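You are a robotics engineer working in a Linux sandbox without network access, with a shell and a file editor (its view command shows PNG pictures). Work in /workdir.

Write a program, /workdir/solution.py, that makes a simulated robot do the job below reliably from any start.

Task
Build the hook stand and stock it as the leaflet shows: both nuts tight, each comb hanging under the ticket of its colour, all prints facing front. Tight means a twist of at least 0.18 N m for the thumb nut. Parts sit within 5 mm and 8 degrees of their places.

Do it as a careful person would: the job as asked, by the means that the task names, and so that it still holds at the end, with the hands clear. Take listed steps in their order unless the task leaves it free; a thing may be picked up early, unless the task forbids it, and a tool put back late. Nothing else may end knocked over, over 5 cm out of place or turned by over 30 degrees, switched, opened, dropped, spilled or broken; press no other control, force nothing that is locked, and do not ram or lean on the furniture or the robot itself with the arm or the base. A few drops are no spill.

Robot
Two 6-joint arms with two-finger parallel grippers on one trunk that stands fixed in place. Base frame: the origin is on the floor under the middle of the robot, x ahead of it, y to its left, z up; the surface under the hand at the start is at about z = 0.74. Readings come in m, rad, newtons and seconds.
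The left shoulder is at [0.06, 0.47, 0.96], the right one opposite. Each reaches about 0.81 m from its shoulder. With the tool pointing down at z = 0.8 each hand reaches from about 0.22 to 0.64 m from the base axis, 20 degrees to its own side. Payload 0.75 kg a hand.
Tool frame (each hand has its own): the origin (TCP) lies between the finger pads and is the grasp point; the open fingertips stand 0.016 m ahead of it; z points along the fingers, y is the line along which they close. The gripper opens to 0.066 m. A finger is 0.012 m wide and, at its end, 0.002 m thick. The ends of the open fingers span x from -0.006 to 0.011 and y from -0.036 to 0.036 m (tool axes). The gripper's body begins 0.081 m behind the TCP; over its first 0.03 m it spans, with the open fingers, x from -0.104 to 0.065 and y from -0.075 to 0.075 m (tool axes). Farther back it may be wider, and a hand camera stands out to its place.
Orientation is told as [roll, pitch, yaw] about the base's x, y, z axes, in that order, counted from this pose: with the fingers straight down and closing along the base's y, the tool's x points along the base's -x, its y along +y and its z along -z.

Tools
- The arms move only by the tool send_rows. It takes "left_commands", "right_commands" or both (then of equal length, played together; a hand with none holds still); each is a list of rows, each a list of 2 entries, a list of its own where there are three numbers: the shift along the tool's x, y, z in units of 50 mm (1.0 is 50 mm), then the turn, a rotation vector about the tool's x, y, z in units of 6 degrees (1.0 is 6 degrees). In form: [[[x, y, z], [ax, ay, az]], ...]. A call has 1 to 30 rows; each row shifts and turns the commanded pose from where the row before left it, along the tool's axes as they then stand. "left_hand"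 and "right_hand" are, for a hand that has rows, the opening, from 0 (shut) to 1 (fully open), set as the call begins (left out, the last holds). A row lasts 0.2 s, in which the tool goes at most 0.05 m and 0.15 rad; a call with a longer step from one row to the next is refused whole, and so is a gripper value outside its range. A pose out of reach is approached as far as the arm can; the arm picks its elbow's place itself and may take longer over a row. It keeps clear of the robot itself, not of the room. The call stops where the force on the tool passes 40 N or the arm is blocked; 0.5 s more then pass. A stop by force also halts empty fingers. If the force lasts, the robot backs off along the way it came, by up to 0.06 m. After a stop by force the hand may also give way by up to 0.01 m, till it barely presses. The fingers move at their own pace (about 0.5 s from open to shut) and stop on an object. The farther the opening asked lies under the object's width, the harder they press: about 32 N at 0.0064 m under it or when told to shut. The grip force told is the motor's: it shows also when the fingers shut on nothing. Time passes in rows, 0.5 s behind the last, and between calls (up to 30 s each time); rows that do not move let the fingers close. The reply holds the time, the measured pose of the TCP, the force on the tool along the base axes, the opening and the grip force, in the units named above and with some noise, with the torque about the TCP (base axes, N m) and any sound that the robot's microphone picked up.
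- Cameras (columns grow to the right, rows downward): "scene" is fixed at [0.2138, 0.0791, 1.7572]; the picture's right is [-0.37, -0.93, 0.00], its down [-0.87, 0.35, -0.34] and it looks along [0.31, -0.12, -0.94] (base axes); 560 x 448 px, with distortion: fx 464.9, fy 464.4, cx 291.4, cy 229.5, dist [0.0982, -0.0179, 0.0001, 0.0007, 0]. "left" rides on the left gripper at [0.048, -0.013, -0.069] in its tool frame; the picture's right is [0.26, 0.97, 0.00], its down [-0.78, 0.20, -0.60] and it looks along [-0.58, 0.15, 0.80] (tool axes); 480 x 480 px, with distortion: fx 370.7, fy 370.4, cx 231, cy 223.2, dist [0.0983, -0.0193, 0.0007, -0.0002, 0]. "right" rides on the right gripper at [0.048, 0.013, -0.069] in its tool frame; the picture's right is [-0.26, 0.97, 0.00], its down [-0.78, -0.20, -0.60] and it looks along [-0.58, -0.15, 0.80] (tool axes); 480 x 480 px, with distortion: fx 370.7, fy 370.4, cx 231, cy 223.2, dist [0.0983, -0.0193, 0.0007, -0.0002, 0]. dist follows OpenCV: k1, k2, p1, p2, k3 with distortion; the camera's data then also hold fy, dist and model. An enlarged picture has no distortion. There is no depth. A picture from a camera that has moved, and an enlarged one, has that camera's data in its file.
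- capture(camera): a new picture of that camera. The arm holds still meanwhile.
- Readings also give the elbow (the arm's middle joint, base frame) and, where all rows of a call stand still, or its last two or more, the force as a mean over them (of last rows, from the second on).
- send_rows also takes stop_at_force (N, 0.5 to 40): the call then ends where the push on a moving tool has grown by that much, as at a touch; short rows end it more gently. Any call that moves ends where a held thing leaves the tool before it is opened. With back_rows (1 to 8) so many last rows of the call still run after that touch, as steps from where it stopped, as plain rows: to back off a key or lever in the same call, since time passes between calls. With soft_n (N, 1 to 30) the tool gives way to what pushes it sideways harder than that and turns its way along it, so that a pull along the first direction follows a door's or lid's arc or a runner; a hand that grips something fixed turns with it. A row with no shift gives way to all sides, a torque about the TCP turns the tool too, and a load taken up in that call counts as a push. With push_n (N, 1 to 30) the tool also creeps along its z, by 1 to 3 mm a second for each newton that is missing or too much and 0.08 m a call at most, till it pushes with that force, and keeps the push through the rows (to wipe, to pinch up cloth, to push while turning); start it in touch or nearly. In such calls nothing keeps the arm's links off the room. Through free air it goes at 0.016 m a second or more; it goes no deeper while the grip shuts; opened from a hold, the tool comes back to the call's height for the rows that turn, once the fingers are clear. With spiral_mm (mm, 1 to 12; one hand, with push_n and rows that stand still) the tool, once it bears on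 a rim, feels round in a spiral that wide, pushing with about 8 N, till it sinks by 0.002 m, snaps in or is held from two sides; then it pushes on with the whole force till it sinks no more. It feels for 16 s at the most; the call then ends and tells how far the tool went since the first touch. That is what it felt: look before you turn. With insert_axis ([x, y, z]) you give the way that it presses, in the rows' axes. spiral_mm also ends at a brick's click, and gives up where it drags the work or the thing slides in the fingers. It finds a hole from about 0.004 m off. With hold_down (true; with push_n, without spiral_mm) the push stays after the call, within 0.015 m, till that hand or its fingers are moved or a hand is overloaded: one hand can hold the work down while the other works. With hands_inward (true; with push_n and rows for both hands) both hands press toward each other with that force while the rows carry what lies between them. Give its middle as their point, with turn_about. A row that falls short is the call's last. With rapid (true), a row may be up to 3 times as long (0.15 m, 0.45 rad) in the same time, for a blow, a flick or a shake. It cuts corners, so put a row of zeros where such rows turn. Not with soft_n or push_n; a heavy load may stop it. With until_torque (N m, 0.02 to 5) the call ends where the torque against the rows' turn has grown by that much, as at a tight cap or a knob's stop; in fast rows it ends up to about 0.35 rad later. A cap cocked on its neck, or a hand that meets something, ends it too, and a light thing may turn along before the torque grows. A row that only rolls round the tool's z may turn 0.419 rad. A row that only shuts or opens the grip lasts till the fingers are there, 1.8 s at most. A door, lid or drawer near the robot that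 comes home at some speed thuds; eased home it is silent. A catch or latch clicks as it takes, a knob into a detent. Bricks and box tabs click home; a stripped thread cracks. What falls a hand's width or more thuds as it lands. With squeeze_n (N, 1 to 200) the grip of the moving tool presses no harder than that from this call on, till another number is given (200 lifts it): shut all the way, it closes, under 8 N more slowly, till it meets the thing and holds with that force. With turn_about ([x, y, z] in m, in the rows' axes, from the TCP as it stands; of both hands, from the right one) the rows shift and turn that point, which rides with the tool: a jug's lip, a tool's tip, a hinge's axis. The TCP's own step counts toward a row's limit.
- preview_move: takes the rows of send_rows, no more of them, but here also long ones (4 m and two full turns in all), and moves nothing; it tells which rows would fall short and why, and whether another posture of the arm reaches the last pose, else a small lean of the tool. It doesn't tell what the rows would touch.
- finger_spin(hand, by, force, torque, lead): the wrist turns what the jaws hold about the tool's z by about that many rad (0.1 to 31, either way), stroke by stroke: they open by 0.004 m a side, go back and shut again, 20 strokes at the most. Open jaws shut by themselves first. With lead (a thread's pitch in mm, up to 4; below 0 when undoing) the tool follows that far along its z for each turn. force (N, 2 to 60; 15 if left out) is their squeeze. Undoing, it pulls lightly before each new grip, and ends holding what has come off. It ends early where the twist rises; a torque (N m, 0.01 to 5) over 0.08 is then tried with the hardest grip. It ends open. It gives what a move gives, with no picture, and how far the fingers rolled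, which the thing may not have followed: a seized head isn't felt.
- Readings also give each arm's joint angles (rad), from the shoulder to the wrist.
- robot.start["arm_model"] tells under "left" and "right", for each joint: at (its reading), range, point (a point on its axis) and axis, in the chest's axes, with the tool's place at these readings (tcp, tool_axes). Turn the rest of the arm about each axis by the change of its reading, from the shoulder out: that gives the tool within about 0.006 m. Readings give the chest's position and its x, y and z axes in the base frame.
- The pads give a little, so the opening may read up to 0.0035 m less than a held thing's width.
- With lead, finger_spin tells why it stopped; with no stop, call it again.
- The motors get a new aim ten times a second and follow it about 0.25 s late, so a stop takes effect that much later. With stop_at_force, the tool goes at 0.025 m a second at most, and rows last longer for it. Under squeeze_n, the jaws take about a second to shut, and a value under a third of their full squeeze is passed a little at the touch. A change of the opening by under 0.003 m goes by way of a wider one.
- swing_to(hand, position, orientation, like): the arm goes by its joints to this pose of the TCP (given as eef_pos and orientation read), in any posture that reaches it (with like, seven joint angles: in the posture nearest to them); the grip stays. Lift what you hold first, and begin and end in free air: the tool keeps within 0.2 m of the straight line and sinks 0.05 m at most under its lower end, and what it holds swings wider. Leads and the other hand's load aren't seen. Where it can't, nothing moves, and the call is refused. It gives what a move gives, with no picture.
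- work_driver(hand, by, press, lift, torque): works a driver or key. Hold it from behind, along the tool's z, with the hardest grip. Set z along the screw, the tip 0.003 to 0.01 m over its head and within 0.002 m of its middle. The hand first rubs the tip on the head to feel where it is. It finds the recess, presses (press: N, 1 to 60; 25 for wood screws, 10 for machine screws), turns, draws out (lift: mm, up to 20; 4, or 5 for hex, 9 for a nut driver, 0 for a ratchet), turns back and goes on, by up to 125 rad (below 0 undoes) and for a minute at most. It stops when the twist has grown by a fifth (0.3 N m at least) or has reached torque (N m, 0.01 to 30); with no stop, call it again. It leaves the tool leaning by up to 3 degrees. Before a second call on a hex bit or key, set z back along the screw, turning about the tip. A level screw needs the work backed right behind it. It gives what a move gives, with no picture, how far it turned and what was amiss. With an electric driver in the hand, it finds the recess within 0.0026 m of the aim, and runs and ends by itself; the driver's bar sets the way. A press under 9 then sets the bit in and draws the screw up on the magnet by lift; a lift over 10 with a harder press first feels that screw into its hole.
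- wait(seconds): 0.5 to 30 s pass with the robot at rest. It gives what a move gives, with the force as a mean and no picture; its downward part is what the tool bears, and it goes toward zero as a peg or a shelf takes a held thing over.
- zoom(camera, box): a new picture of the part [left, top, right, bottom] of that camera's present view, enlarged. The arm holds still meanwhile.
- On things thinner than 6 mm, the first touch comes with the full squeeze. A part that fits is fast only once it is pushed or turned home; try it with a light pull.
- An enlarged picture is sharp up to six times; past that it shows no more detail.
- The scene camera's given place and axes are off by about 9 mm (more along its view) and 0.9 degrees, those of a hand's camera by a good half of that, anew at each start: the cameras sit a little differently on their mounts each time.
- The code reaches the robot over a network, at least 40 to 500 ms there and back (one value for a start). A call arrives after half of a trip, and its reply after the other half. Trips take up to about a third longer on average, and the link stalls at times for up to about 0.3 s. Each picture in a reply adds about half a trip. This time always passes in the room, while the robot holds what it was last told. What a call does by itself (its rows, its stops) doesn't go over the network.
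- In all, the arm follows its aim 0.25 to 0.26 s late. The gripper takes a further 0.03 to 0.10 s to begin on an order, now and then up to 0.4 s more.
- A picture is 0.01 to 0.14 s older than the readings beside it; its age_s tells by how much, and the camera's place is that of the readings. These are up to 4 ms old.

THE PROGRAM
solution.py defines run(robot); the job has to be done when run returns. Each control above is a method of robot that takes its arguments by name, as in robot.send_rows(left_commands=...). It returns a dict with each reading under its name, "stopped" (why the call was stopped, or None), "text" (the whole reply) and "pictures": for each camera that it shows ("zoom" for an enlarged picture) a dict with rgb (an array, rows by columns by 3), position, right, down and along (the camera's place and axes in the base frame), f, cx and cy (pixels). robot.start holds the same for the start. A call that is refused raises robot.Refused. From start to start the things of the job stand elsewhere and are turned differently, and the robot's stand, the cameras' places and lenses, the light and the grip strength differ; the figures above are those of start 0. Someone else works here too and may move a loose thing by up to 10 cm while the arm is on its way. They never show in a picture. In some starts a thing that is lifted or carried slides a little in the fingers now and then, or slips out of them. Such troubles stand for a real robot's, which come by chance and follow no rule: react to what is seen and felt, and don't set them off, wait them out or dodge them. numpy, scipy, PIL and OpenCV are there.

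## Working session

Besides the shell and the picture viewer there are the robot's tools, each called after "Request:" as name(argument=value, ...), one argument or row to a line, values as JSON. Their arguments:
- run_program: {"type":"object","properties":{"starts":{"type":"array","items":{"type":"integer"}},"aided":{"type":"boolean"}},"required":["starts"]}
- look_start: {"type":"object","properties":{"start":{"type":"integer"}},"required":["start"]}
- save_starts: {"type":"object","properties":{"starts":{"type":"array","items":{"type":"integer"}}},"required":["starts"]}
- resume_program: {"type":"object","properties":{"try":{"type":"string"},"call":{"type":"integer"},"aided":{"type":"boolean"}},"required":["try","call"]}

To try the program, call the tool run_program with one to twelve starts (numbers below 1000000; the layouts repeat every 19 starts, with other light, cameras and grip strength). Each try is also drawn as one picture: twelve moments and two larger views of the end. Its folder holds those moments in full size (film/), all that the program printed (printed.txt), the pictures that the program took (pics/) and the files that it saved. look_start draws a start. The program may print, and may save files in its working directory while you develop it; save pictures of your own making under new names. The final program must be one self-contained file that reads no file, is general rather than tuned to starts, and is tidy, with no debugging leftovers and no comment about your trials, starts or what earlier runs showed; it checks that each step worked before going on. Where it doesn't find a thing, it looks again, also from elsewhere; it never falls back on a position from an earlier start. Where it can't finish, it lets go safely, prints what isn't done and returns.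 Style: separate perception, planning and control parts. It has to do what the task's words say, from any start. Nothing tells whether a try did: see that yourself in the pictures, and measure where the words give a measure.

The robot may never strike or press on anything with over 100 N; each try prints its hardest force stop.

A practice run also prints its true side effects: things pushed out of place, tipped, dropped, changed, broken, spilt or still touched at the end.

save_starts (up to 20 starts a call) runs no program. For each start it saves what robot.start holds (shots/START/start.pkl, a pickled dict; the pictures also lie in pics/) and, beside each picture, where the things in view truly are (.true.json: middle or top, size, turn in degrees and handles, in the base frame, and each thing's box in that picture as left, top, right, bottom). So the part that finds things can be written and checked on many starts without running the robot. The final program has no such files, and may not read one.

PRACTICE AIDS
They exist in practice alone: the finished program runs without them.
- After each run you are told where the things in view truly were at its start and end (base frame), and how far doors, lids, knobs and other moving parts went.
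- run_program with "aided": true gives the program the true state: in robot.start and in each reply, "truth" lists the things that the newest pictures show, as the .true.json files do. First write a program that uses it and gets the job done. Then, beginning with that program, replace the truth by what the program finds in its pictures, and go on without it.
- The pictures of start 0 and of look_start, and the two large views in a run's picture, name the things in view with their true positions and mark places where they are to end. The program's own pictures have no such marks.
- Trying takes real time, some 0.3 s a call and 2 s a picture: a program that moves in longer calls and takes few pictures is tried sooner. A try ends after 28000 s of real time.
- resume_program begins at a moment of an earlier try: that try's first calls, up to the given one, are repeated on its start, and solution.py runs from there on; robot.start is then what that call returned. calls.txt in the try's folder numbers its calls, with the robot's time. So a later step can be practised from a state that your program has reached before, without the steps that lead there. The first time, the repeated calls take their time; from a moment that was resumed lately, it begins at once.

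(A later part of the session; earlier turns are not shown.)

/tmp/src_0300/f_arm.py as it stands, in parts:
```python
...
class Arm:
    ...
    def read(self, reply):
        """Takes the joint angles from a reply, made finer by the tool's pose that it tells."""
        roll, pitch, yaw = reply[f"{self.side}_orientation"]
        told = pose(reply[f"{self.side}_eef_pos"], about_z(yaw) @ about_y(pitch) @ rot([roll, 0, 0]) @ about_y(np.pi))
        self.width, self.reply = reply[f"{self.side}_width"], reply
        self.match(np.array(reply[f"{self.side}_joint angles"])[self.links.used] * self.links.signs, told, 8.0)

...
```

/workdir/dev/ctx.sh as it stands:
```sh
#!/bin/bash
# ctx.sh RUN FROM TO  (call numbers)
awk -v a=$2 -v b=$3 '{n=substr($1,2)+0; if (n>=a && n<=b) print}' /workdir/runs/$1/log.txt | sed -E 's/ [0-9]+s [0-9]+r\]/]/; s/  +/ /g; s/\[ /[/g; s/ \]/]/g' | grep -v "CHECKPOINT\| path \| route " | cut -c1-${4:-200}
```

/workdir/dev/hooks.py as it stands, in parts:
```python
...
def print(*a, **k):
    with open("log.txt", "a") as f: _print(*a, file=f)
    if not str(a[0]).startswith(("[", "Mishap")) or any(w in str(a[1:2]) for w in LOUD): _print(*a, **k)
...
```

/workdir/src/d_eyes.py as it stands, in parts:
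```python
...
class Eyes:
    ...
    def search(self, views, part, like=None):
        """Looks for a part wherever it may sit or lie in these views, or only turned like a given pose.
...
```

```bash
cd /workdir; dev/ctx.sh 049_start113 305 330 230; echo; dev/ctx.sh 049_start129 120 150 230; echo;  dev/ctx.sh 049_start129 590 690 200 | grep -v "width\|truth"
```

```text
[306] step err [1.1 -1.1 0.9] 0.3d lag [-0.9 -3.5 -2.7 19.6 -4.4 -8.1] F [-9.1 0.1 1.3] 
[307] step err [0.8 0.6 0.5] 0.7d lag [-2.3 -2.9 -3.3 21.5 -1.9 -13.7] F [2.5 -0.5 4.9] 
[308] look60 x1.0 120_left:0.50/296 | panel:0.35/107 | left hand [0.3 0.3 -0.5 -0.1 -0. 0.1] 0.2s
[308] look61 x3.5 120_left:0.59/323 | panel:0.36/105 | left hand [0.1 -0. -0.2 -0. -0. -0.] 0.2s
[309] step err [1.4 -1.5 -0.4] 0.3d lag [-0.8 -4.4 -2.1 20. 0.2 -12.7] F [-10.6 2.3 -1.9] 
[310] step err [0.1 -0.4 -0.1] 0.3d lag [-0.4 -4.8 -1.5 20. -0.7 -12.2] F [2.5 -1.9 6.7] 
[311] step err [-1.3 0.2 -0.7] 0.5d lag [-0.2 -5. -1.5 20. -2.5 -12.1] F [-1. 0. 2.7] 
[312] width 0.0 -> 1.8 force 32.7
[313] truth dotted back panel [471. 431. 856.] 0.0 0 moved 44
[314] truth dotted back panel [466. 433. 894.] 0.0 1 moved 38
[315] truth dotted back panel [317. 116. 1097.] -90.0 1 moved 405
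[316] truth dotted back panel [397. 47. 916.] -90.0 1 moved 210
[317] truth dotted back panel [395. 26. 861.] -90.0 0 moved 59
[317] lookout [147.8 -123.9 247.4] 3.5s
[317] TROUBLE Trouble('there is no free way for the right arm') ['deliver:2658', 'insert:2544', 'travel:2350', 'go:2345']
[318] truth dotted back panel [395. 26. 859.] -90.0 1 moved 2
[319] search62 base 0.83 [380.4 24.5 740. -0.3 0.3] 2.0s
[320] truth dotted back panel [398. 25. 868.] -90.0 1 moved 10
[320] lookout [147.8 -123.9 247.4] 3.2s
[320] TROUBLE Trouble('there is no free way for the right arm') ['deliver:2658', 'insert:2544', 'travel:2350', 'go:2345']
[321] truth dotted back panel [398. 23. 871.] -90.0 1 moved 4
[322] search63 base 0.88 [380.4 24.5 740. -0.3 0.3] 1.7s
[323] truth dotted back panel [385. 36. 963.] -90.0 2 moved 50
[324] truth dotted back panel [319. 115. 1114.] -90.0 2 moved 17
[325] truth dotted back panel [468. 429. 855.] 0.0 1 moved 4
[325] lookout False 0.4s
[329] look64 x1.0 123_zoom:0.83/181 124_zoom:0.83/148 125_right:0.82/573 126_left:0.65/243 | panel:0.72/327 | left hand [-0.3 0.2 0.1 0.1 -0. -0.]; right hand [0.2 -0. 1. -0.2 0.2 -0.]; panel [-0.2 0.6 1.2 -0.3 0.1 -0.1]; base [0.
[329] watch: s 42.3 off [-2.4 -1. 1.2 -2.4 -1. -1.2] turn 0.5 spread [2.6 2.5 8.8 0.3 0.9 0.3]
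[330] truth dotted back panel [469. 430. 850.] 1.0 1 moved 5
[330] step err [-1.3 -0.5 -1.3] 0.7d lag [-2.2 -7.3 0.8 13.1 -6.5 -1.3] F [2.7 -0.3 4.4] s 37.8 off [-1.3 -1.6 1. -1.3 0.6 -1.1]

[122] look34 x1.0 043_zoom:0.76/525 044_right:0.68/686 | hook:0.83/351 | right hand [0.3 0.4 0.3 -0.1 0.1 0.]; hook [0.7 -0.3 -0. -0.1 0.4 -0.1]; base [0.8 -1.7 -0.2 0.1 -0. 0.2] 1.5s
[122] done; misfit [0.9 0.4] True
[123] search35 base 0.96 [595. -65.7 740. 3.5 0.] 1.3s
[130] CARRY nut left cost 5.68 width 28 open [45.5 45.5] from [408.2 -26.5 740. -3. 0.] to [340.3 211.1 740. 178.8 0.] depth 0 z [3.4 -0.2 -9.4] [-3.4 0.1 -9.4] xz 0.3 strain 0.68 0.00
[133] look36 x1.0 052_left:0.98/43 053_zoom:0.77/260 | nut:0.85/53 | left hand [-0.2 1.4 -2.5 0.1 0. 0.]; nut [-0.1 -3.5 0.1 0. -0. -1.9]; base [-0.3 -0.6 0. -0. 0. 0.1] 0.2s
[135] step err [-1.6 4.7 -21.] 2.0d lag [-0.1 -1.9 14.5 1.9 -16.4 -1.9] F [-9. 15.1 3.8] 
[136] TROUBLE Trouble('something is in the way of the left hand') ['pick:2430', 'grip:2385', 'approach:2378', 'creep:2298']
[137] width 45.5 -> 44.4 force 0.0
[139] search37 base 0.96 [595.1 -65.8 740. 3.5 0.] 1.2s
[146] search38 base 0.95 [595.1 -65.7 739.9 3.5 0.] 6.6s
[146] CARRY nut left cost 6.75 width 28 open [45.5 45.5] from [408.1 -26.6 740.1 -4.6 0.] to [340.3 211.1 740. 178.8 0.] depth 0 z [3.4 -0.3 -9.4] [-3.4 0.1 -9.4] xz -0.3 strain 0.62 0.07
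[149] look39 x1.0 061_left:0.79/302 062_zoom:0.75/270 | nut:0.62/65 | left hand [0.6 -0.6 -1.8 -0. -0. 0.1]; nut [2.3 1. 0. -0. 0. -0.]; base [-0.4 -0.6 -0. -0. 0. 0.1] 0.6s

[590] step err [-0. 0.2 0.3] 0.2d lag [-3.4 -6.3 1.8 10.3 -6.9 -0.5] F [5.5 -4.2 3.6] s 14.8 off [0. 0.1 0.1]
[593] look107 x1.0 222_zoom:0.63/538 223_zoom:0.64/304 224_left:0.75/554 | nut:0.73/113 upright:0.70/97 | left hand [-0.3 0.4 -0.2 0. 0.1 0.]; right hand [-0.2 0.1 0.5 -0.2 0.2 0.1]; nut [0.1 0.2 0.1 
[593] watch: s 14.3 off [-1. -0.5 -0.1] turn 5.6 spread [2.2 1.6 1.4 5.1 5.7 11.]
[594] step err [0.9 0.5 -1.3] 0.5d lag [-3.3 -5.7 -1. 9.8 -3.3 -4.6] F [-12.8 11.8 -4.1] s 12.0 off [0.7 0.4 -0.1]
[595] step err [0.6 -0.3 2.2] 0.3d lag [-3.4 -5.7 2.7 9.8 -6.2 -2.3] F [10.8 -9.1 11.7] s 11.3 off [0.8 -0.2 -0.]
[596] step err [1.9 -0.8 6.3] 1.0d lag [-3.5 5.3 5.8 9.8 -7.4 -4.9] F [11.3 -10. 13.9] s 11.5 off [2. -0.9 -0.]
[598] step err [-0.3 0.6 -1.9] 0.3d lag [-3.3 -6.3 -1.9 9.8 -3.1 -3.6] F [-12.8 12.3 -4.9] s 14.3 off [-0.8 1.1 -0.1]
[599] step err [0.3 0.4 0.7] 0.3d lag [-3.3 -5.8 -2.2 9.8 -3. -3.6] F [-13.1 12.3 -3.9] s 15.3 off [-0.3 1. -0.1]
[600] step err [-0.5 0.9 -1.4] 0.5d lag [-3.3 -6.1 -2.8 9.8 -3.4 -3.6] F [4.8 -3.3 3.3] s 12.0 off [-1. 1.5 0.]
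[601] step err [-0.4 -0.1 1.9] 0.5d lag [-3.3 -4.6 -3.8 10.7 -2.8 -5.5] F [14.5 -13.5 1.4] s 11.0 off [-1.1 0.6 -0.1]
[602] step err [-0.6 -0.2 -0.3] 0.3d lag [-3.3 -4.6 -4. 10.7 -2.9 -3.4] F [2.6 -1.3 5.3] s 7.8 off [-1.2 0.3 -0.]
[603] step err [0.8 -0.4 1.8] 0.2d lag [-3.3 -4.6 -2.6 10.7 -3.4 -3.4] F [7.5 -6.6 14.6] s 6.5 off [-0.4 -0.2 -0.]
[604] step err [0.1 -0.3 3.] 0.1d lag [-3.3 -4.3 -0.8 10.7 -5.4 -3.4] F [-0.4 -0.8 10.7] s 6.5 off [-0.3 -0.5 -0.]
[605] step err [1.2 -1.3 5.9] 0.6d lag [-3.3 -3.3 1.9 10.7 -6.7 -3.4] F [6.5 -6.2 16.1] s 6.3 off [1. -1.9 0.1]
[609] roll -2.33 -> 2.69 of 2.70 {'until_torque': 0.15} False 0.05
[611] roll 2.70 -> -2.68 of -2.70 {} False 0.01
[612] step err [0.8 0.6 0.4] 0.3d lag [-4.4 -4.2 -2.6 10.7 -3.1 -4.9] F [14.8 -14.4 1.6] 
[614] roll -2.68 -> 2.69 of 2.70 {'until_torque': 0.1} False 0.04
[616] roll 2.70 -> -2.69 of -2.70 {} False -0.02
[617] step err [-0.5 -0.2 -1.4] 0.2d lag [-3.6 -5. -4.2 10.7 -1.7 -2.4] F [-2.8 3.4 1.] 
[619] roll -2.70 -> 2.70 of 2.70 {'until_torque': 0.1} False 0.01
[621] roll 2.70 -> -2.68 of -2.70 {} False 0.01
[622] step err [-0.1 -0.5 1.3] 0.3d lag [-3. -5.4 -0.7 10.7 -4.9 -1.4] F [3.2 -3. -5.1] 
[624] roll -2.68 -> 2.69 of 2.70 {'until_torque': 0.1} False 0.04
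[626] roll 2.70 -> -2.68 of -2.70 {} False -0.06
[627] step err [0. 0.8 1.1] 0.4d lag [-3.7 -1.6 -4.9 10.7 -2.1 -2.4] F [14.9 -13.2 1.1] 
[629] roll -2.69 -> 2.69 of 2.70 {'until_torque': 0.1} False 0.07
[631] roll 2.70 -> -2.68 of -2.70 {} False 0.0
[632] step err [-0.4 -0.2 -2.6] 0.4d lag [-3.7 -4.7 -5.4 10.7 -1.4 -8.5] F [-2. 0.8 2.2] 
[634] roll -2.68 -> -1.81 of 2.70 {'until_torque': 0.1} True 0.01
[636] roll -1.82 -> -1.82 of -1.81 {} False 0.0
[637] step err [-1.7 -0.7 -0.9] 0.7d lag [1.9 -3.7 3.6 6. -7.3 8.5] F [-1.7 2.1 -6.3] 
[638] step err [-0.5 -0.6 -0.6] 0.5d lag [2.5 -2.2 -0. 6. -3. 9.1] F [-4.9 4.1 2.1] 
[640] roll -1.84 -> -1.83 of -0.72 {'until_torque': 0.28} True 0.05
[640] TROUBLE Trouble('the nut binds before it is down') ['carry:2836', 'carry:2675', 'deliver:2661', 'tighten:2601']
[643] search108 base 0.67 [385.6 -40.2 740. -1.9 0.] 1.5s
[655] look109 x1.0 230_left:0.69/774 231_zoom:0.67/984 232_right:0.76/556 233_zoom:0.70/699 234_zoom:0.79/264 | nut:0.82/161 | left hand [-2.5 3.7 -1.5 0.4 -0.4 0.4]; right hand [0.3 -1.5 -1.5 0.3 -0.
[659] look110 x1.0 235_left:0.72/589 | nut:0.77/47 | left hand [1.2 -2.3 1.4 -0. 0.2 -0.1]; nut [-0.1 -0. 0. -0.5 -0.1 -2.3]; base [-0.5 0.4 0.1 0.1 -0. -0.2] 0.6s
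[661] step err [-0.2 -0.4 -1.] 0.4d lag [-0.6 -3.3 -4.9 0.6 -3.7 -7.] F [3.2 -1.6 4.1] 
[662] step err [-0.1 -0.1 0.4] 0.3d lag [-0.6 -2.3 -6. 0.6 -2.6 -8.2] F [2.3 -1.7 4.5] 
[663] look111 x1.0 236_left:0.69/669 | nut:0.71/61 | left hand [-0.1 -0.4 0.4 0.1 0.1 0.]; nut [0. 0. 0. 0.7 0.2 2.]; base [-0.2 -0.1 0.1 0. -0. -0.1] 0.9s
[664] step err [-0.3 0. -1.6] 0.1d lag [-0.2 -2.8 -7.1 0.1 -1.6 -7.8] F [-1.2 0.9 3.3] 
[665] step err [0.3 -0.7 0.3] 0.3d lag [-0.2 -4.2 -4.3 0.1 -3.6 -6.7] F [2.1 -0.1 3.4] 
[666] step err [1.1 -1. 1.7] 0.1d lag [-0.2 -4.2 -2.3 0.1 -4.1 -6.7] F [4.4 -4.5 4.2] 
[667] step err [0.5 -0.7 0.6] 0.3d lag [-0.2 -4. -2.1 0.1 -3.3 -6.7] F [13.4 -12.7 1.3] 
[669] roll -1.04 -> 2.69 of 2.70 {} False 0.01
[670] step err [0.3 0.3 0.2] 1.3d lag [-0.2 -3. -3.6 0.1 -1.5 -6.] F [-13.1 12.2 -2.8] 
[673] roll 2.69 -> -2.69 of -2.70 {} False -0.04
[675] roll -2.70 -> -2.70 of -2.70 {} False -0.03
[676] step err [0.3 -1. -0.6] 1.2d lag [0.6 -4.2 -2.8 0.1 0.6 -4.8] F [14.5 -13.7 0.5] 
[678] roll -2.70 -> 2.69 of 2.70 {'until_torque': 0.1} False 0.03
[680] roll 2.70 -> -2.69 of -2.70 {} False -0.01
[682] roll -2.70 -> 2.69 of 2.70 {'until_torque': 0.1} False 0.05
[684] roll 2.70 -> -2.69 of -2.70 {} False -0.02
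[686] roll -2.70 -> 2.69 of 2.70 {'until_torque': 0.1} False 0.04
[688] roll 2.69 -> -2.68 of -2.70 {} False -0.06
[689] step err [0.4 0.5 -0.8] 0.2d lag [-0.5 -4. -5.2 0.5 3.1 -2.7] F [-12.6 12.5 -3.3] 
```

```bash
cd /workdir; cat > /tmp/w/n2.py <<'E'
import re,glob,sys
for f in sorted(glob.glob('/workdir/runs/04[3-9]*/log.txt'))+sorted(glob.glob('/workdir/runs/05*/log.txt')):
    L=open(f).read().splitlines(); out=[]; tot=0
    def flush():
        global out,tot
        if out: print(f.split('/')[3][4:],' '.join(out))
        out=[]; tot=0
    for l in L:
        if 'CARRY' in l: flush()
        m=re.search(r' roll (\S+) -> (\S+) of (\S+) (\{.*\}) (\w+) (\S+)',l)
        if m and 'until' in m.group(4):
            a,b=float(m.group(1)),float(m.group(2)); tot+=b-a
            if m.group(5)=='True' or '0.28' in m.group(4): out.append(f"[{m.group(4).split()[1][:-1]} d{b-a:.2f} tot {tot/6.283:.2f} {m.group(5)[0]} tq {m.group(6)}]")
    flush()
E
python3 /tmp/w/n2.py; sed -n 630,642p runs/049_start129/calls.txt; grep -n "^\[63[4-9]\|^\[640" runs/049_start129/log.txt | cut -c1-200; dev/ctx.sh 049_start129 686 712 200 | grep -v "width\|truth"
```

```text
start104 [0.1 d1.08 tot 6.11 T tq -0.21] [0.28 d0.20 tot 6.14 T tq 0.01]
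start109 [0.1 d2.03 tot 6.20 T tq -0.24] [0.28 d0.18 tot 6.23 T tq 0.09]
start109 [0.1 d1.79 tot 5.97 T tq -0.18] [0.28 d0.81 tot 6.10 T tq -0.18]
start137 [0.1 d0.79 tot 6.07 T tq 0.01] [0.28 d0.39 tot 6.13 T tq -0.01]
start112 [0.1 d0.86 tot 6.07 T tq -0.18] [0.28 d0.05 tot 6.08 T tq 0.24]
start112 [0.1 d1.74 tot 6.00 T tq -0.08] [0.28 d0.18 tot 6.02 T tq -0.1]
start120 [0.1 d1.10 tot 6.10 T tq -0.17] [0.28 d0.26 tot 6.14 T tq -0.07]
start120 [0.1 d5.22 tot 6.52 T tq -0.17] [0.28 d0.35 tot 6.58 T tq -0.11]
start137 [0.1 d0.99 tot 6.10 T tq -0.2] [0.28 d0.24 tot 6.14 T tq -0.14]
start137 [0.1 d1.41 tot 5.93 T tq -0.14] [0.28 d0.84 tot 6.06 T tq -0.3]
start34 [0.1 d1.22 tot 6.12 T tq -0.17] [0.28 d0.36 tot 6.18 T tq -0.01]
start34 [0.1 d2.07 tot 6.06 T tq -0.15] [0.28 d0.35 tot 6.12 T tq -0.21]
start106 [0.1 d1.06 tot 6.09 T tq -0.19] [0.28 d0.26 tot 6.13 T tq 0.05]
start106 [0.1 d1.98 tot 6.03 T tq -0.11] [0.28 d0.47 tot 6.11 T tq -0.21]
start108 [0.1 d0.23 tot 5.98 T tq -0.15] [0.28 d0.45 tot 6.05 T tq -0.07]
start108 [0.1 d2.52 tot 6.10 T tq -0.08] [0.28 d0.22 tot 6.14 T tq -0.16]
start116 [0.1 d1.02 tot 6.09 T tq -0.16] [0.28 d0.23 tot 6.13 T tq 0.0]
start116 [0.1 d2.41 tot 6.08 T tq -0.16] [0.28 d0.28 tot 6.12 T tq -0.13]
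start113 [0.1 d1.09 tot 6.09 T tq -0.12] [0.28 d0.25 tot 6.13 T tq -0.04]
start113 [0.1 d1.51 tot 5.95 T tq -0.03] [0.28 d0.35 tot 6.01 T tq -0.07]
start118 [0.1 d1.01 tot 6.11 T tq -0.17] [0.28 d0.25 tot 6.15 T tq -0.04]
start118 [0.1 d2.20 tot 6.05 T tq -0.12] [0.28 d0.38 tot 6.11 T tq -0.33]
start129 [0.1 d0.87 tot 4.36 T tq 0.01] [0.28 d0.01 tot 4.36 T tq 0.05]
start129 [0.1 d0.32 tot 2.62 T tq -0.09] [0.28 d0.21 tot 2.66 T tq 0.07]
start129 [0.1 d2.10 tot 6.06 T tq -0.15] [0.28 d0.54 tot 6.15 T tq -0.01]
630 906.2 s send_rows
631 909.6 s send_rows
632 910.6 s send_rows
633 912.4 s send_rows
634 914.2 s send_rows
635 915.2 s send_rows
636 916.0 s send_rows
637 916.9 s send_rows
638 917.9 s send_rows
639 918.9 s send_rows
640 920.0 s send_rows
641 920.8 s send_rows
642 922.2 s send_rows
659:[634 914s 980r]   truth hook bar [426. -39. 901.] -91.0 0 moved 5
660:[634 914s 980r]   roll -2.68 -> -1.81 of 2.70 {'until_torque': 0.1} True 0.01
661:[635 915s 981r]   truth hook bar [427. -37. 901.] -91.0 0 moved 2
662:[635 915s 981r]   width 45.5 -> 44.9 force 0.0
663:[636 916s 981r]   roll -1.82 -> -1.82 of -1.81 {} False 0.0
664:[637 917s 982r]    step err [-1.7 -0.7 -0.9] 0.7d lag [ 1.9 -3.7  3.6  6.  -7.3  8.5] F [-1.7  2.1 -6.3] 
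665:[638 918s 982r]    step err [-0.5 -0.6 -0.6] 0.5d lag [ 2.5 -2.2 -0.   6.  -3.   9.1] F [-4.9  4.1  2.1] 
666:[639 919s 983r]   truth upright [ 423. -186.  837.] 179.0 1 moved 2
667:[639 919s 983r]   truth hook bar [424. -36. 901.] -91.0 0 moved 3
668:[639 919s 983r]   width 0.0 -> 27.2 force 23.8
669:[640 920s 984r]   roll -1.84 -> -1.83 of -0.72 {'until_torque': 0.28} True 0.05
670:[640 920s 984r] TROUBLE Trouble('the nut binds before it is down') ['carry:2836', 'carry:2675', 'deliver:2661', 'tighten:2601']
[686] roll -2.70 -> 2.69 of 2.70 {'until_torque': 0.1} False 0.04
[688] roll 2.69 -> -2.68 of -2.70 {} False -0.06
[689] step err [0.4 0.5 -0.8] 0.2d lag [-0.5 -4. -5.2 0.5 3.1 -2.7] F [-12.6 12.5 -3.3] 
[691] roll -2.70 -> -2.38 of 2.70 {'until_torque': 0.1} True -0.09
[693] roll -2.39 -> -2.02 of -2.00 {} False 0.03
[694] step err [0.1 0.9 -1.3] 0.7d lag [-1.7 -2. -0.7 0. -5.1 5.7] F [12.3 -11.1 0.5] 
[696] roll -2.02 -> -1.81 of -0.91 {'until_torque': 0.28} True 0.07
[698] done; misfit [0. 0.] True
[701] look112 x1.0 237_right:0.70/128 238_zoom:0.80/262 | nut:0.76/41 | right hand [-1.4 1.7 0.4 0.3 0.1 -0.1]; nut [-0.6 0.9 0.1 0. -0. 0.8]; base [0.6 0.1 -0.1 0.1 -0. 0.3] 0.4s
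[703] step err [2.8 1.5 2.4] 0.8d lag [-1.2 -4.5 -8.2 -1.2 0.7 0.3] F [-0.7 0.6 4.7] 
[704] step err [2.5 1.3 1.4] 0.5d lag [-1.3 -3.9 -6.1 0.1 1.4 -2.1] F [2.4 1.1 4.6] 
[706] look113 x1.0 239_right:0.80/137 240_zoom:0.80/261 | nut:0.71/55 | right hand [-0.7 0.1 -0.6 0.2 0.1 0.]; nut [0.1 -0. 0.1 0. -0. -0.5]; base [-0.1 0.2 -0.1 0.1 -0. 0.] 0.3s
[707] step err [1.7 1.6 0.7] 0.5d lag [-1.5 -4.8 -3. -1.1 -0.7 -1.8] F [1.6 0.7 3.4] 
[708] step err [1.8 1.7 0.8] 0.8d lag [-1.8 -5.2 -0.7 -1.1 -1.6 -0.7] F [3. 2.4 4.4] 
[709] step err [-0.1 0.1 -0.3] 0.3d lag [-1.8 -5.4 -0.9 -2. -1.2 -1.] F [-1.2 0.2 3.4] 
```

```bash
cd /workdir; sed -n 100,149p src/f_arm.py; sed -n 1,60p src/f_arm.py; sed -n 129,152p runs/049_start129/calls.txt | cut -c1-150; grep -n "^\[13[0-9] \|^\[14[6-9] \|^\[15[0-9] " runs/049_start129/log.txt | cut -c1-200
```

```text
        """What the joints read when the tool is truly at this pose."""
        joints = true = self.true_joints(T)
        for _ in range(2):
            joints = true - self.offsets(joints)
        return joints

    def effects(self, joints):
        T, root = self.tool(joints), np.eye(6)
        root[:3, 3:] = cross(np.eye(3), T[:3, 3] - self.links.shoulder).T
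        return np.hstack([self.links.jacobian(joints) @ self.loads(joints), root, np.eye(6)[:, 3:] @ T[:3, :3]])

    def uncertainty(self, joints):
        """The doubt of the tool's place at a posture."""
        effects = np.kron(np.eye(2), self.tool(joints)[:3, :3].T) @ self.effects(joints)
        return Doubt(np.sqrt(np.diag(effects @ self.covariance @ effects.T) + 2 * self.NOISE ** 2), np.eye(4))

    def learn(self, joints, seen, trusted):
        """Takes in the tool's place as seen; only a well seen place in a new posture teaches the whole model."""
        self.rest = np.zeros(6)
        if trusted and np.abs(joints - self.last).max() > 0.08:
            effects = self.effects(joints)
            gain = self.covariance @ effects.T @ np.linalg.inv(
                effects @ self.covariance @ effects.T + np.diag(self.NOISE ** 2))
            self.values += gain @ twist_between(self.tool(joints), seen)
            self.covariance -= gain @ effects @ self.covariance
        self.last = joints.copy()
        self.rest = wrap(self.true_joints(seen) - joints - self.offsets(joints))


class Arm:
    """One arm with its gripper and camera. Its frames tell where they truly are.

    The joints stop short of their command by their friction. So the command carries a lead in the sense in which
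    each joint is to turn, and the lag that the last moves have shown. While its fingers are at a part, opening is
    how far they may open there; dock is the place that a held part is going into or out of.
    """
    FULL_WIDTH = 0.066
    STILL = [[0.0, 0.0, 0.0], [0.0, 0.0, 0.0]]

    def __init__(self, robot, side):
        self.robot, self.side, self.sign = robot, side, 1 if side == "left" else -1
        self.links = Links(robot.start["arm_model"][side], np.array(robot.start["chest position"]))
        self.calibration = Calibration(self.links)
        self.hand = Frame(f"{side} hand", np.eye(4), None, SHAPES[f"{side} hand"])
        self.fingers = [Frame(name, np.eye(4), self.hand, SHAPES[name]) for name in ("first finger", "second finger")]
        self.limbs = [Frame(name, np.eye(4), None, SHAPES[name]) for name in ("upper arm", "forearm")]
        self.joints = self.width = self.reply = self.held = self.dock = self.opening = None
        self.command = self.sense = self.lag = self.lag_variance = None
        self.read(robot.start)
        self.forget_command()


# ======================================================================================
# Control: the arms
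# ======================================================================================

class Links:
    """Kinematics of an arm with waist, shoulder, elbow and a wrist whose three axes meet."""

    def __init__(self, model, chest):
        self.used = [i for i, (low, high) in enumerate(model["range"]) if high > low]
        points, axes, angles = (np.array(model[key])[self.used] for key in ("point", "axis", "at"))
        self.signs = np.where([True, False, False, True, False, True], np.sign(axes[0, 2]), 1.0)
        self.limits = np.array(model["range"])[self.used]
        self.shoulder = points[1] + chest
        upper = points[2] - points[1]
        self.upper, self.fore = np.linalg.norm(upper), np.linalg.norm(points[4] - points[2])
        self.hand = np.linalg.norm(model["tcp"] - points[4])
        self.crook = np.arctan2(upper @ about_z(angles[0] * self.signs[0])[:, 0], upper[2]) - angles[1]

    def chain(self, joints):
        """Poses of the upper arm, the forearm and the tool."""
        waist = about_z(joints[0])
        upper, fore = waist @ about_y(joints[1] + self.crook), waist @ about_y(joints[1] + joints[2])
        tool = fore @ about_z(joints[3]) @ about_y(joints[4]) @ about_z(joints[5])
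        elbow = self.shoulder + upper[:, 2] * self.upper
        tcp = elbow + fore[:, 2] * self.fore + tool[:, 2] * self.hand
        return pose(self.shoulder, upper), pose(elbow, fore), pose(tcp, tool)

    def tool(self, joints):
        return self.chain(joints)[2]

    def jacobian(self, joints):
        upper, fore, tool = self.chain(joints)
        axes = np.array([UP, upper[:3, 1], fore[:3, 1], fore[:3, 2], fore[:3, :3] @ about_z(joints[3])[:, 1], tool[:3, 2]])
        levers = [tool[:3, 3] - self.shoulder] * 2 + [tool[:3, 3] - fore[:3, 3]] + [tool[:3, 2] * self.hand] * 3
        return np.hstack([cross(axes, np.array(levers)), axes]).T

    def joints_for(self, T):
        """The postures with the elbow up and the wrist bent down; the arm is straight if a pose is too far."""
        x, y, z = np.moveaxis(T[..., :3, 3] - T[..., :3, 2] * self.hand - self.shoulder, -1, 0)
        cosine = (x * x + y * y + z * z - self.upper ** 2 - self.fore ** 2) / (2 * self.upper * self.fore)
        waist, bend = np.arctan2(y, x), np.arccos(np.clip(cosine, -1, 1))
        lean = (np.arctan2(np.hypot(x, y), z)
                - np.arctan2(self.fore * np.sin(bend), self.upper + self.fore * np.cos(bend)))
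        cw, sw, cp, sp = (f(angle)[..., None] for angle in (waist, lean + bend) for f in (np.cos, np.sin))
        outward, sideways = cw * T[..., 0, :3] + sw * T[..., 1, :3], cw * T[..., 1, :3] - sw * T[..., 0, :3]
        across, along = cp * outward - sp * T[..., 2, :3], sp * outward + cp * T[..., 2, :3]
        return np.stack([waist, lean - self.crook, bend + self.crook, np.arctan2(sideways[..., 2], across[..., 2]),
                         np.arccos(np.clip(along[..., 2], -1, 1)), np.arctan2(along[..., 1], -along[..., 0])], -1)

    def strain(self, joints):
        """0 for an easy posture, 1 where the arm is as stretched or a joint as far turned as may be used."""
        margins = np.minimum(joints - self.limits[:, 0], self.limits[:, 1] - joints).min(-1)
        return np.max([(1.0 - joints[..., 2] + self.crook) / 0.6, (0.6 - joints[..., 4]) / 0.35,
                       (0.4 - margins) / 0.3, (np.abs(joints[..., 3]) - 1.3) / 0.8, 0 * margins], 0)

    def slack(self, joints):
        """How far each joint's command must run ahead before it turns; the shoulder's grows with its load."""
        reach = self.upper * np.sin(joints[1] + self.crook) + self.fore * np.sin(joints[1] + joints[2])
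129 216.9 s zoom
130 217.0 s zoom
131 227.0 s send_rows
132 227.1 s capture
133 227.2 s zoom
134 228.4 s send_rows
135 229.4 s send_rows
136 230.2 s send_rows
137 231.0 s send_rows
138 232.3 s send_rows
139 232.4 s zoom
140 239.5 s send_rows
141 239.6 s zoom
142 239.7 s zoom
143 239.8 s zoom
144 239.9 s zoom
145 240.1 s zoom
146 240.2 s zoom
147 256.1 s send_rows
148 256.2 s capture
149 256.3 s zoom
150 257.9 s send_rows
151 259.0 s send_rows
152 259.8 s send_rows
143:[130 216s 266r] CHECKPOINT 130 
144:[130 216s 270r] CARRY nut left cost 5.68 width 28 open [45.5 45.5] from [408.2 -26.5 740.   -3.    0. ] to [340.3 211.1 740.  178.8   0. ] depth 0 z [ 3.4 -0.2 -9.4] [-3.4  0.1 -9.4] xz 0.3 strain
145:[130 216s 270r]   path left 1 0.02 0.3s
146:[133 227s 277r]  look36 x1.0 052_left:0.98/43 053_zoom:0.77/260 | nut:0.85/53 | left hand [-0.2  1.4 -2.5  0.1  0.   0. ]; nut [-0.1 -3.5  0.1  0.  -0.  -1.9]; base [-0.3 -0.6  0.  -0.   0.   0.1]
147:[135 229s 278r]    step err [ -1.6   4.7 -21. ] 2.0d lag [ -0.1  -1.9  14.5   1.9 -16.4  -1.9] F [-9.  15.1  3.8] 
148:[136 230s 279r] TROUBLE Trouble('something is in the way of the left hand') ['pick:2430', 'grip:2385', 'approach:2378', 'creep:2298']
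150:[137 231s 279r]   width 45.5 -> 44.4 force 0.0
151:[139 232s 283r]  search37 base 0.96 [595.1 -65.8 740.    3.5   0. ] 1.2s
152:[139 232s 283r]   path left 1 0.02 0.3s
153:[146 240s 300r]  search38 base 0.95 [595.1 -65.7 739.9   3.5   0. ] 6.6s
154:[146 240s 300r] CHECKPOINT 146 
155:[146 240s 304r] CARRY nut left cost 6.75 width 28 open [45.5 45.5] from [408.1 -26.6 740.1  -4.6   0. ] to [340.3 211.1 740.  178.8   0. ] depth 0 z [ 3.4 -0.3 -9.4] [-3.4  0.1 -9.4] xz -0.3 strai
156:[146 240s 304r]   path left 1 0.02 0.1s
157:[149 256s 314r]  look39 x1.0 061_left:0.79/302 062_zoom:0.75/270 | nut:0.62/65 | left hand [ 0.6 -0.6 -1.8 -0.  -0.   0.1]; nut [ 2.3  1.   0.  -0.   0.  -0. ]; base [-0.4 -0.6 -0.  -0.   0.   0.1
158:[151 259s 315r]    step err [-1.4  1.3  0.7] 0.2d lag [ -2.3 -15.4   7.9   6.2  -7.2  -7.5] F [-9.3 14.5  2. ] 
159:[152 260s 316r]    step err [-1.5 -0.5  0.2] 0.3d lag [ -1.2 -14.7   6.9   6.2  -7.3  -4.8] F [-8.2 14.3  4. ] 
160:[154 260s 318r]  look40 x1.0 063_left:0.76/308 064_zoom:0.77/256 | nut:0.66/64 | left hand [ 1.5 -1.   0.   0.   0.   0.1]; nut [ 1.2 -0.7 -0.   0.   0.   1.3]; base [-0.  -0.   0.  -0.   0.  -0.1
161:[155 261s 319r]    step err [-0.5  0.3 -0.2] 0.2d lag [ -1.5 -13.7   4.8   7.3  -4.9  -5.5] F [-9.3 14.4  4.3] 
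162:[156 262s 319r]    step err [-0.7 -0.5  0.6] 0.3d lag [ -1.  -13.1   4.3   7.3  -4.7  -4.4] F [-9.1 15.   4.1] 
163:[157 263s 320r]    step err [-0.6 -0.2  0.8] 0.3d lag [ -0.7 -12.6   4.1   7.3  -5.2  -3.7] F [-8.7 14.2  4.4] 
164:[158 264s 320r]   width 0.0 -> 27.4 force 24.0
165:[159 265s 322r]   path left 2 0.02 0.4s
```

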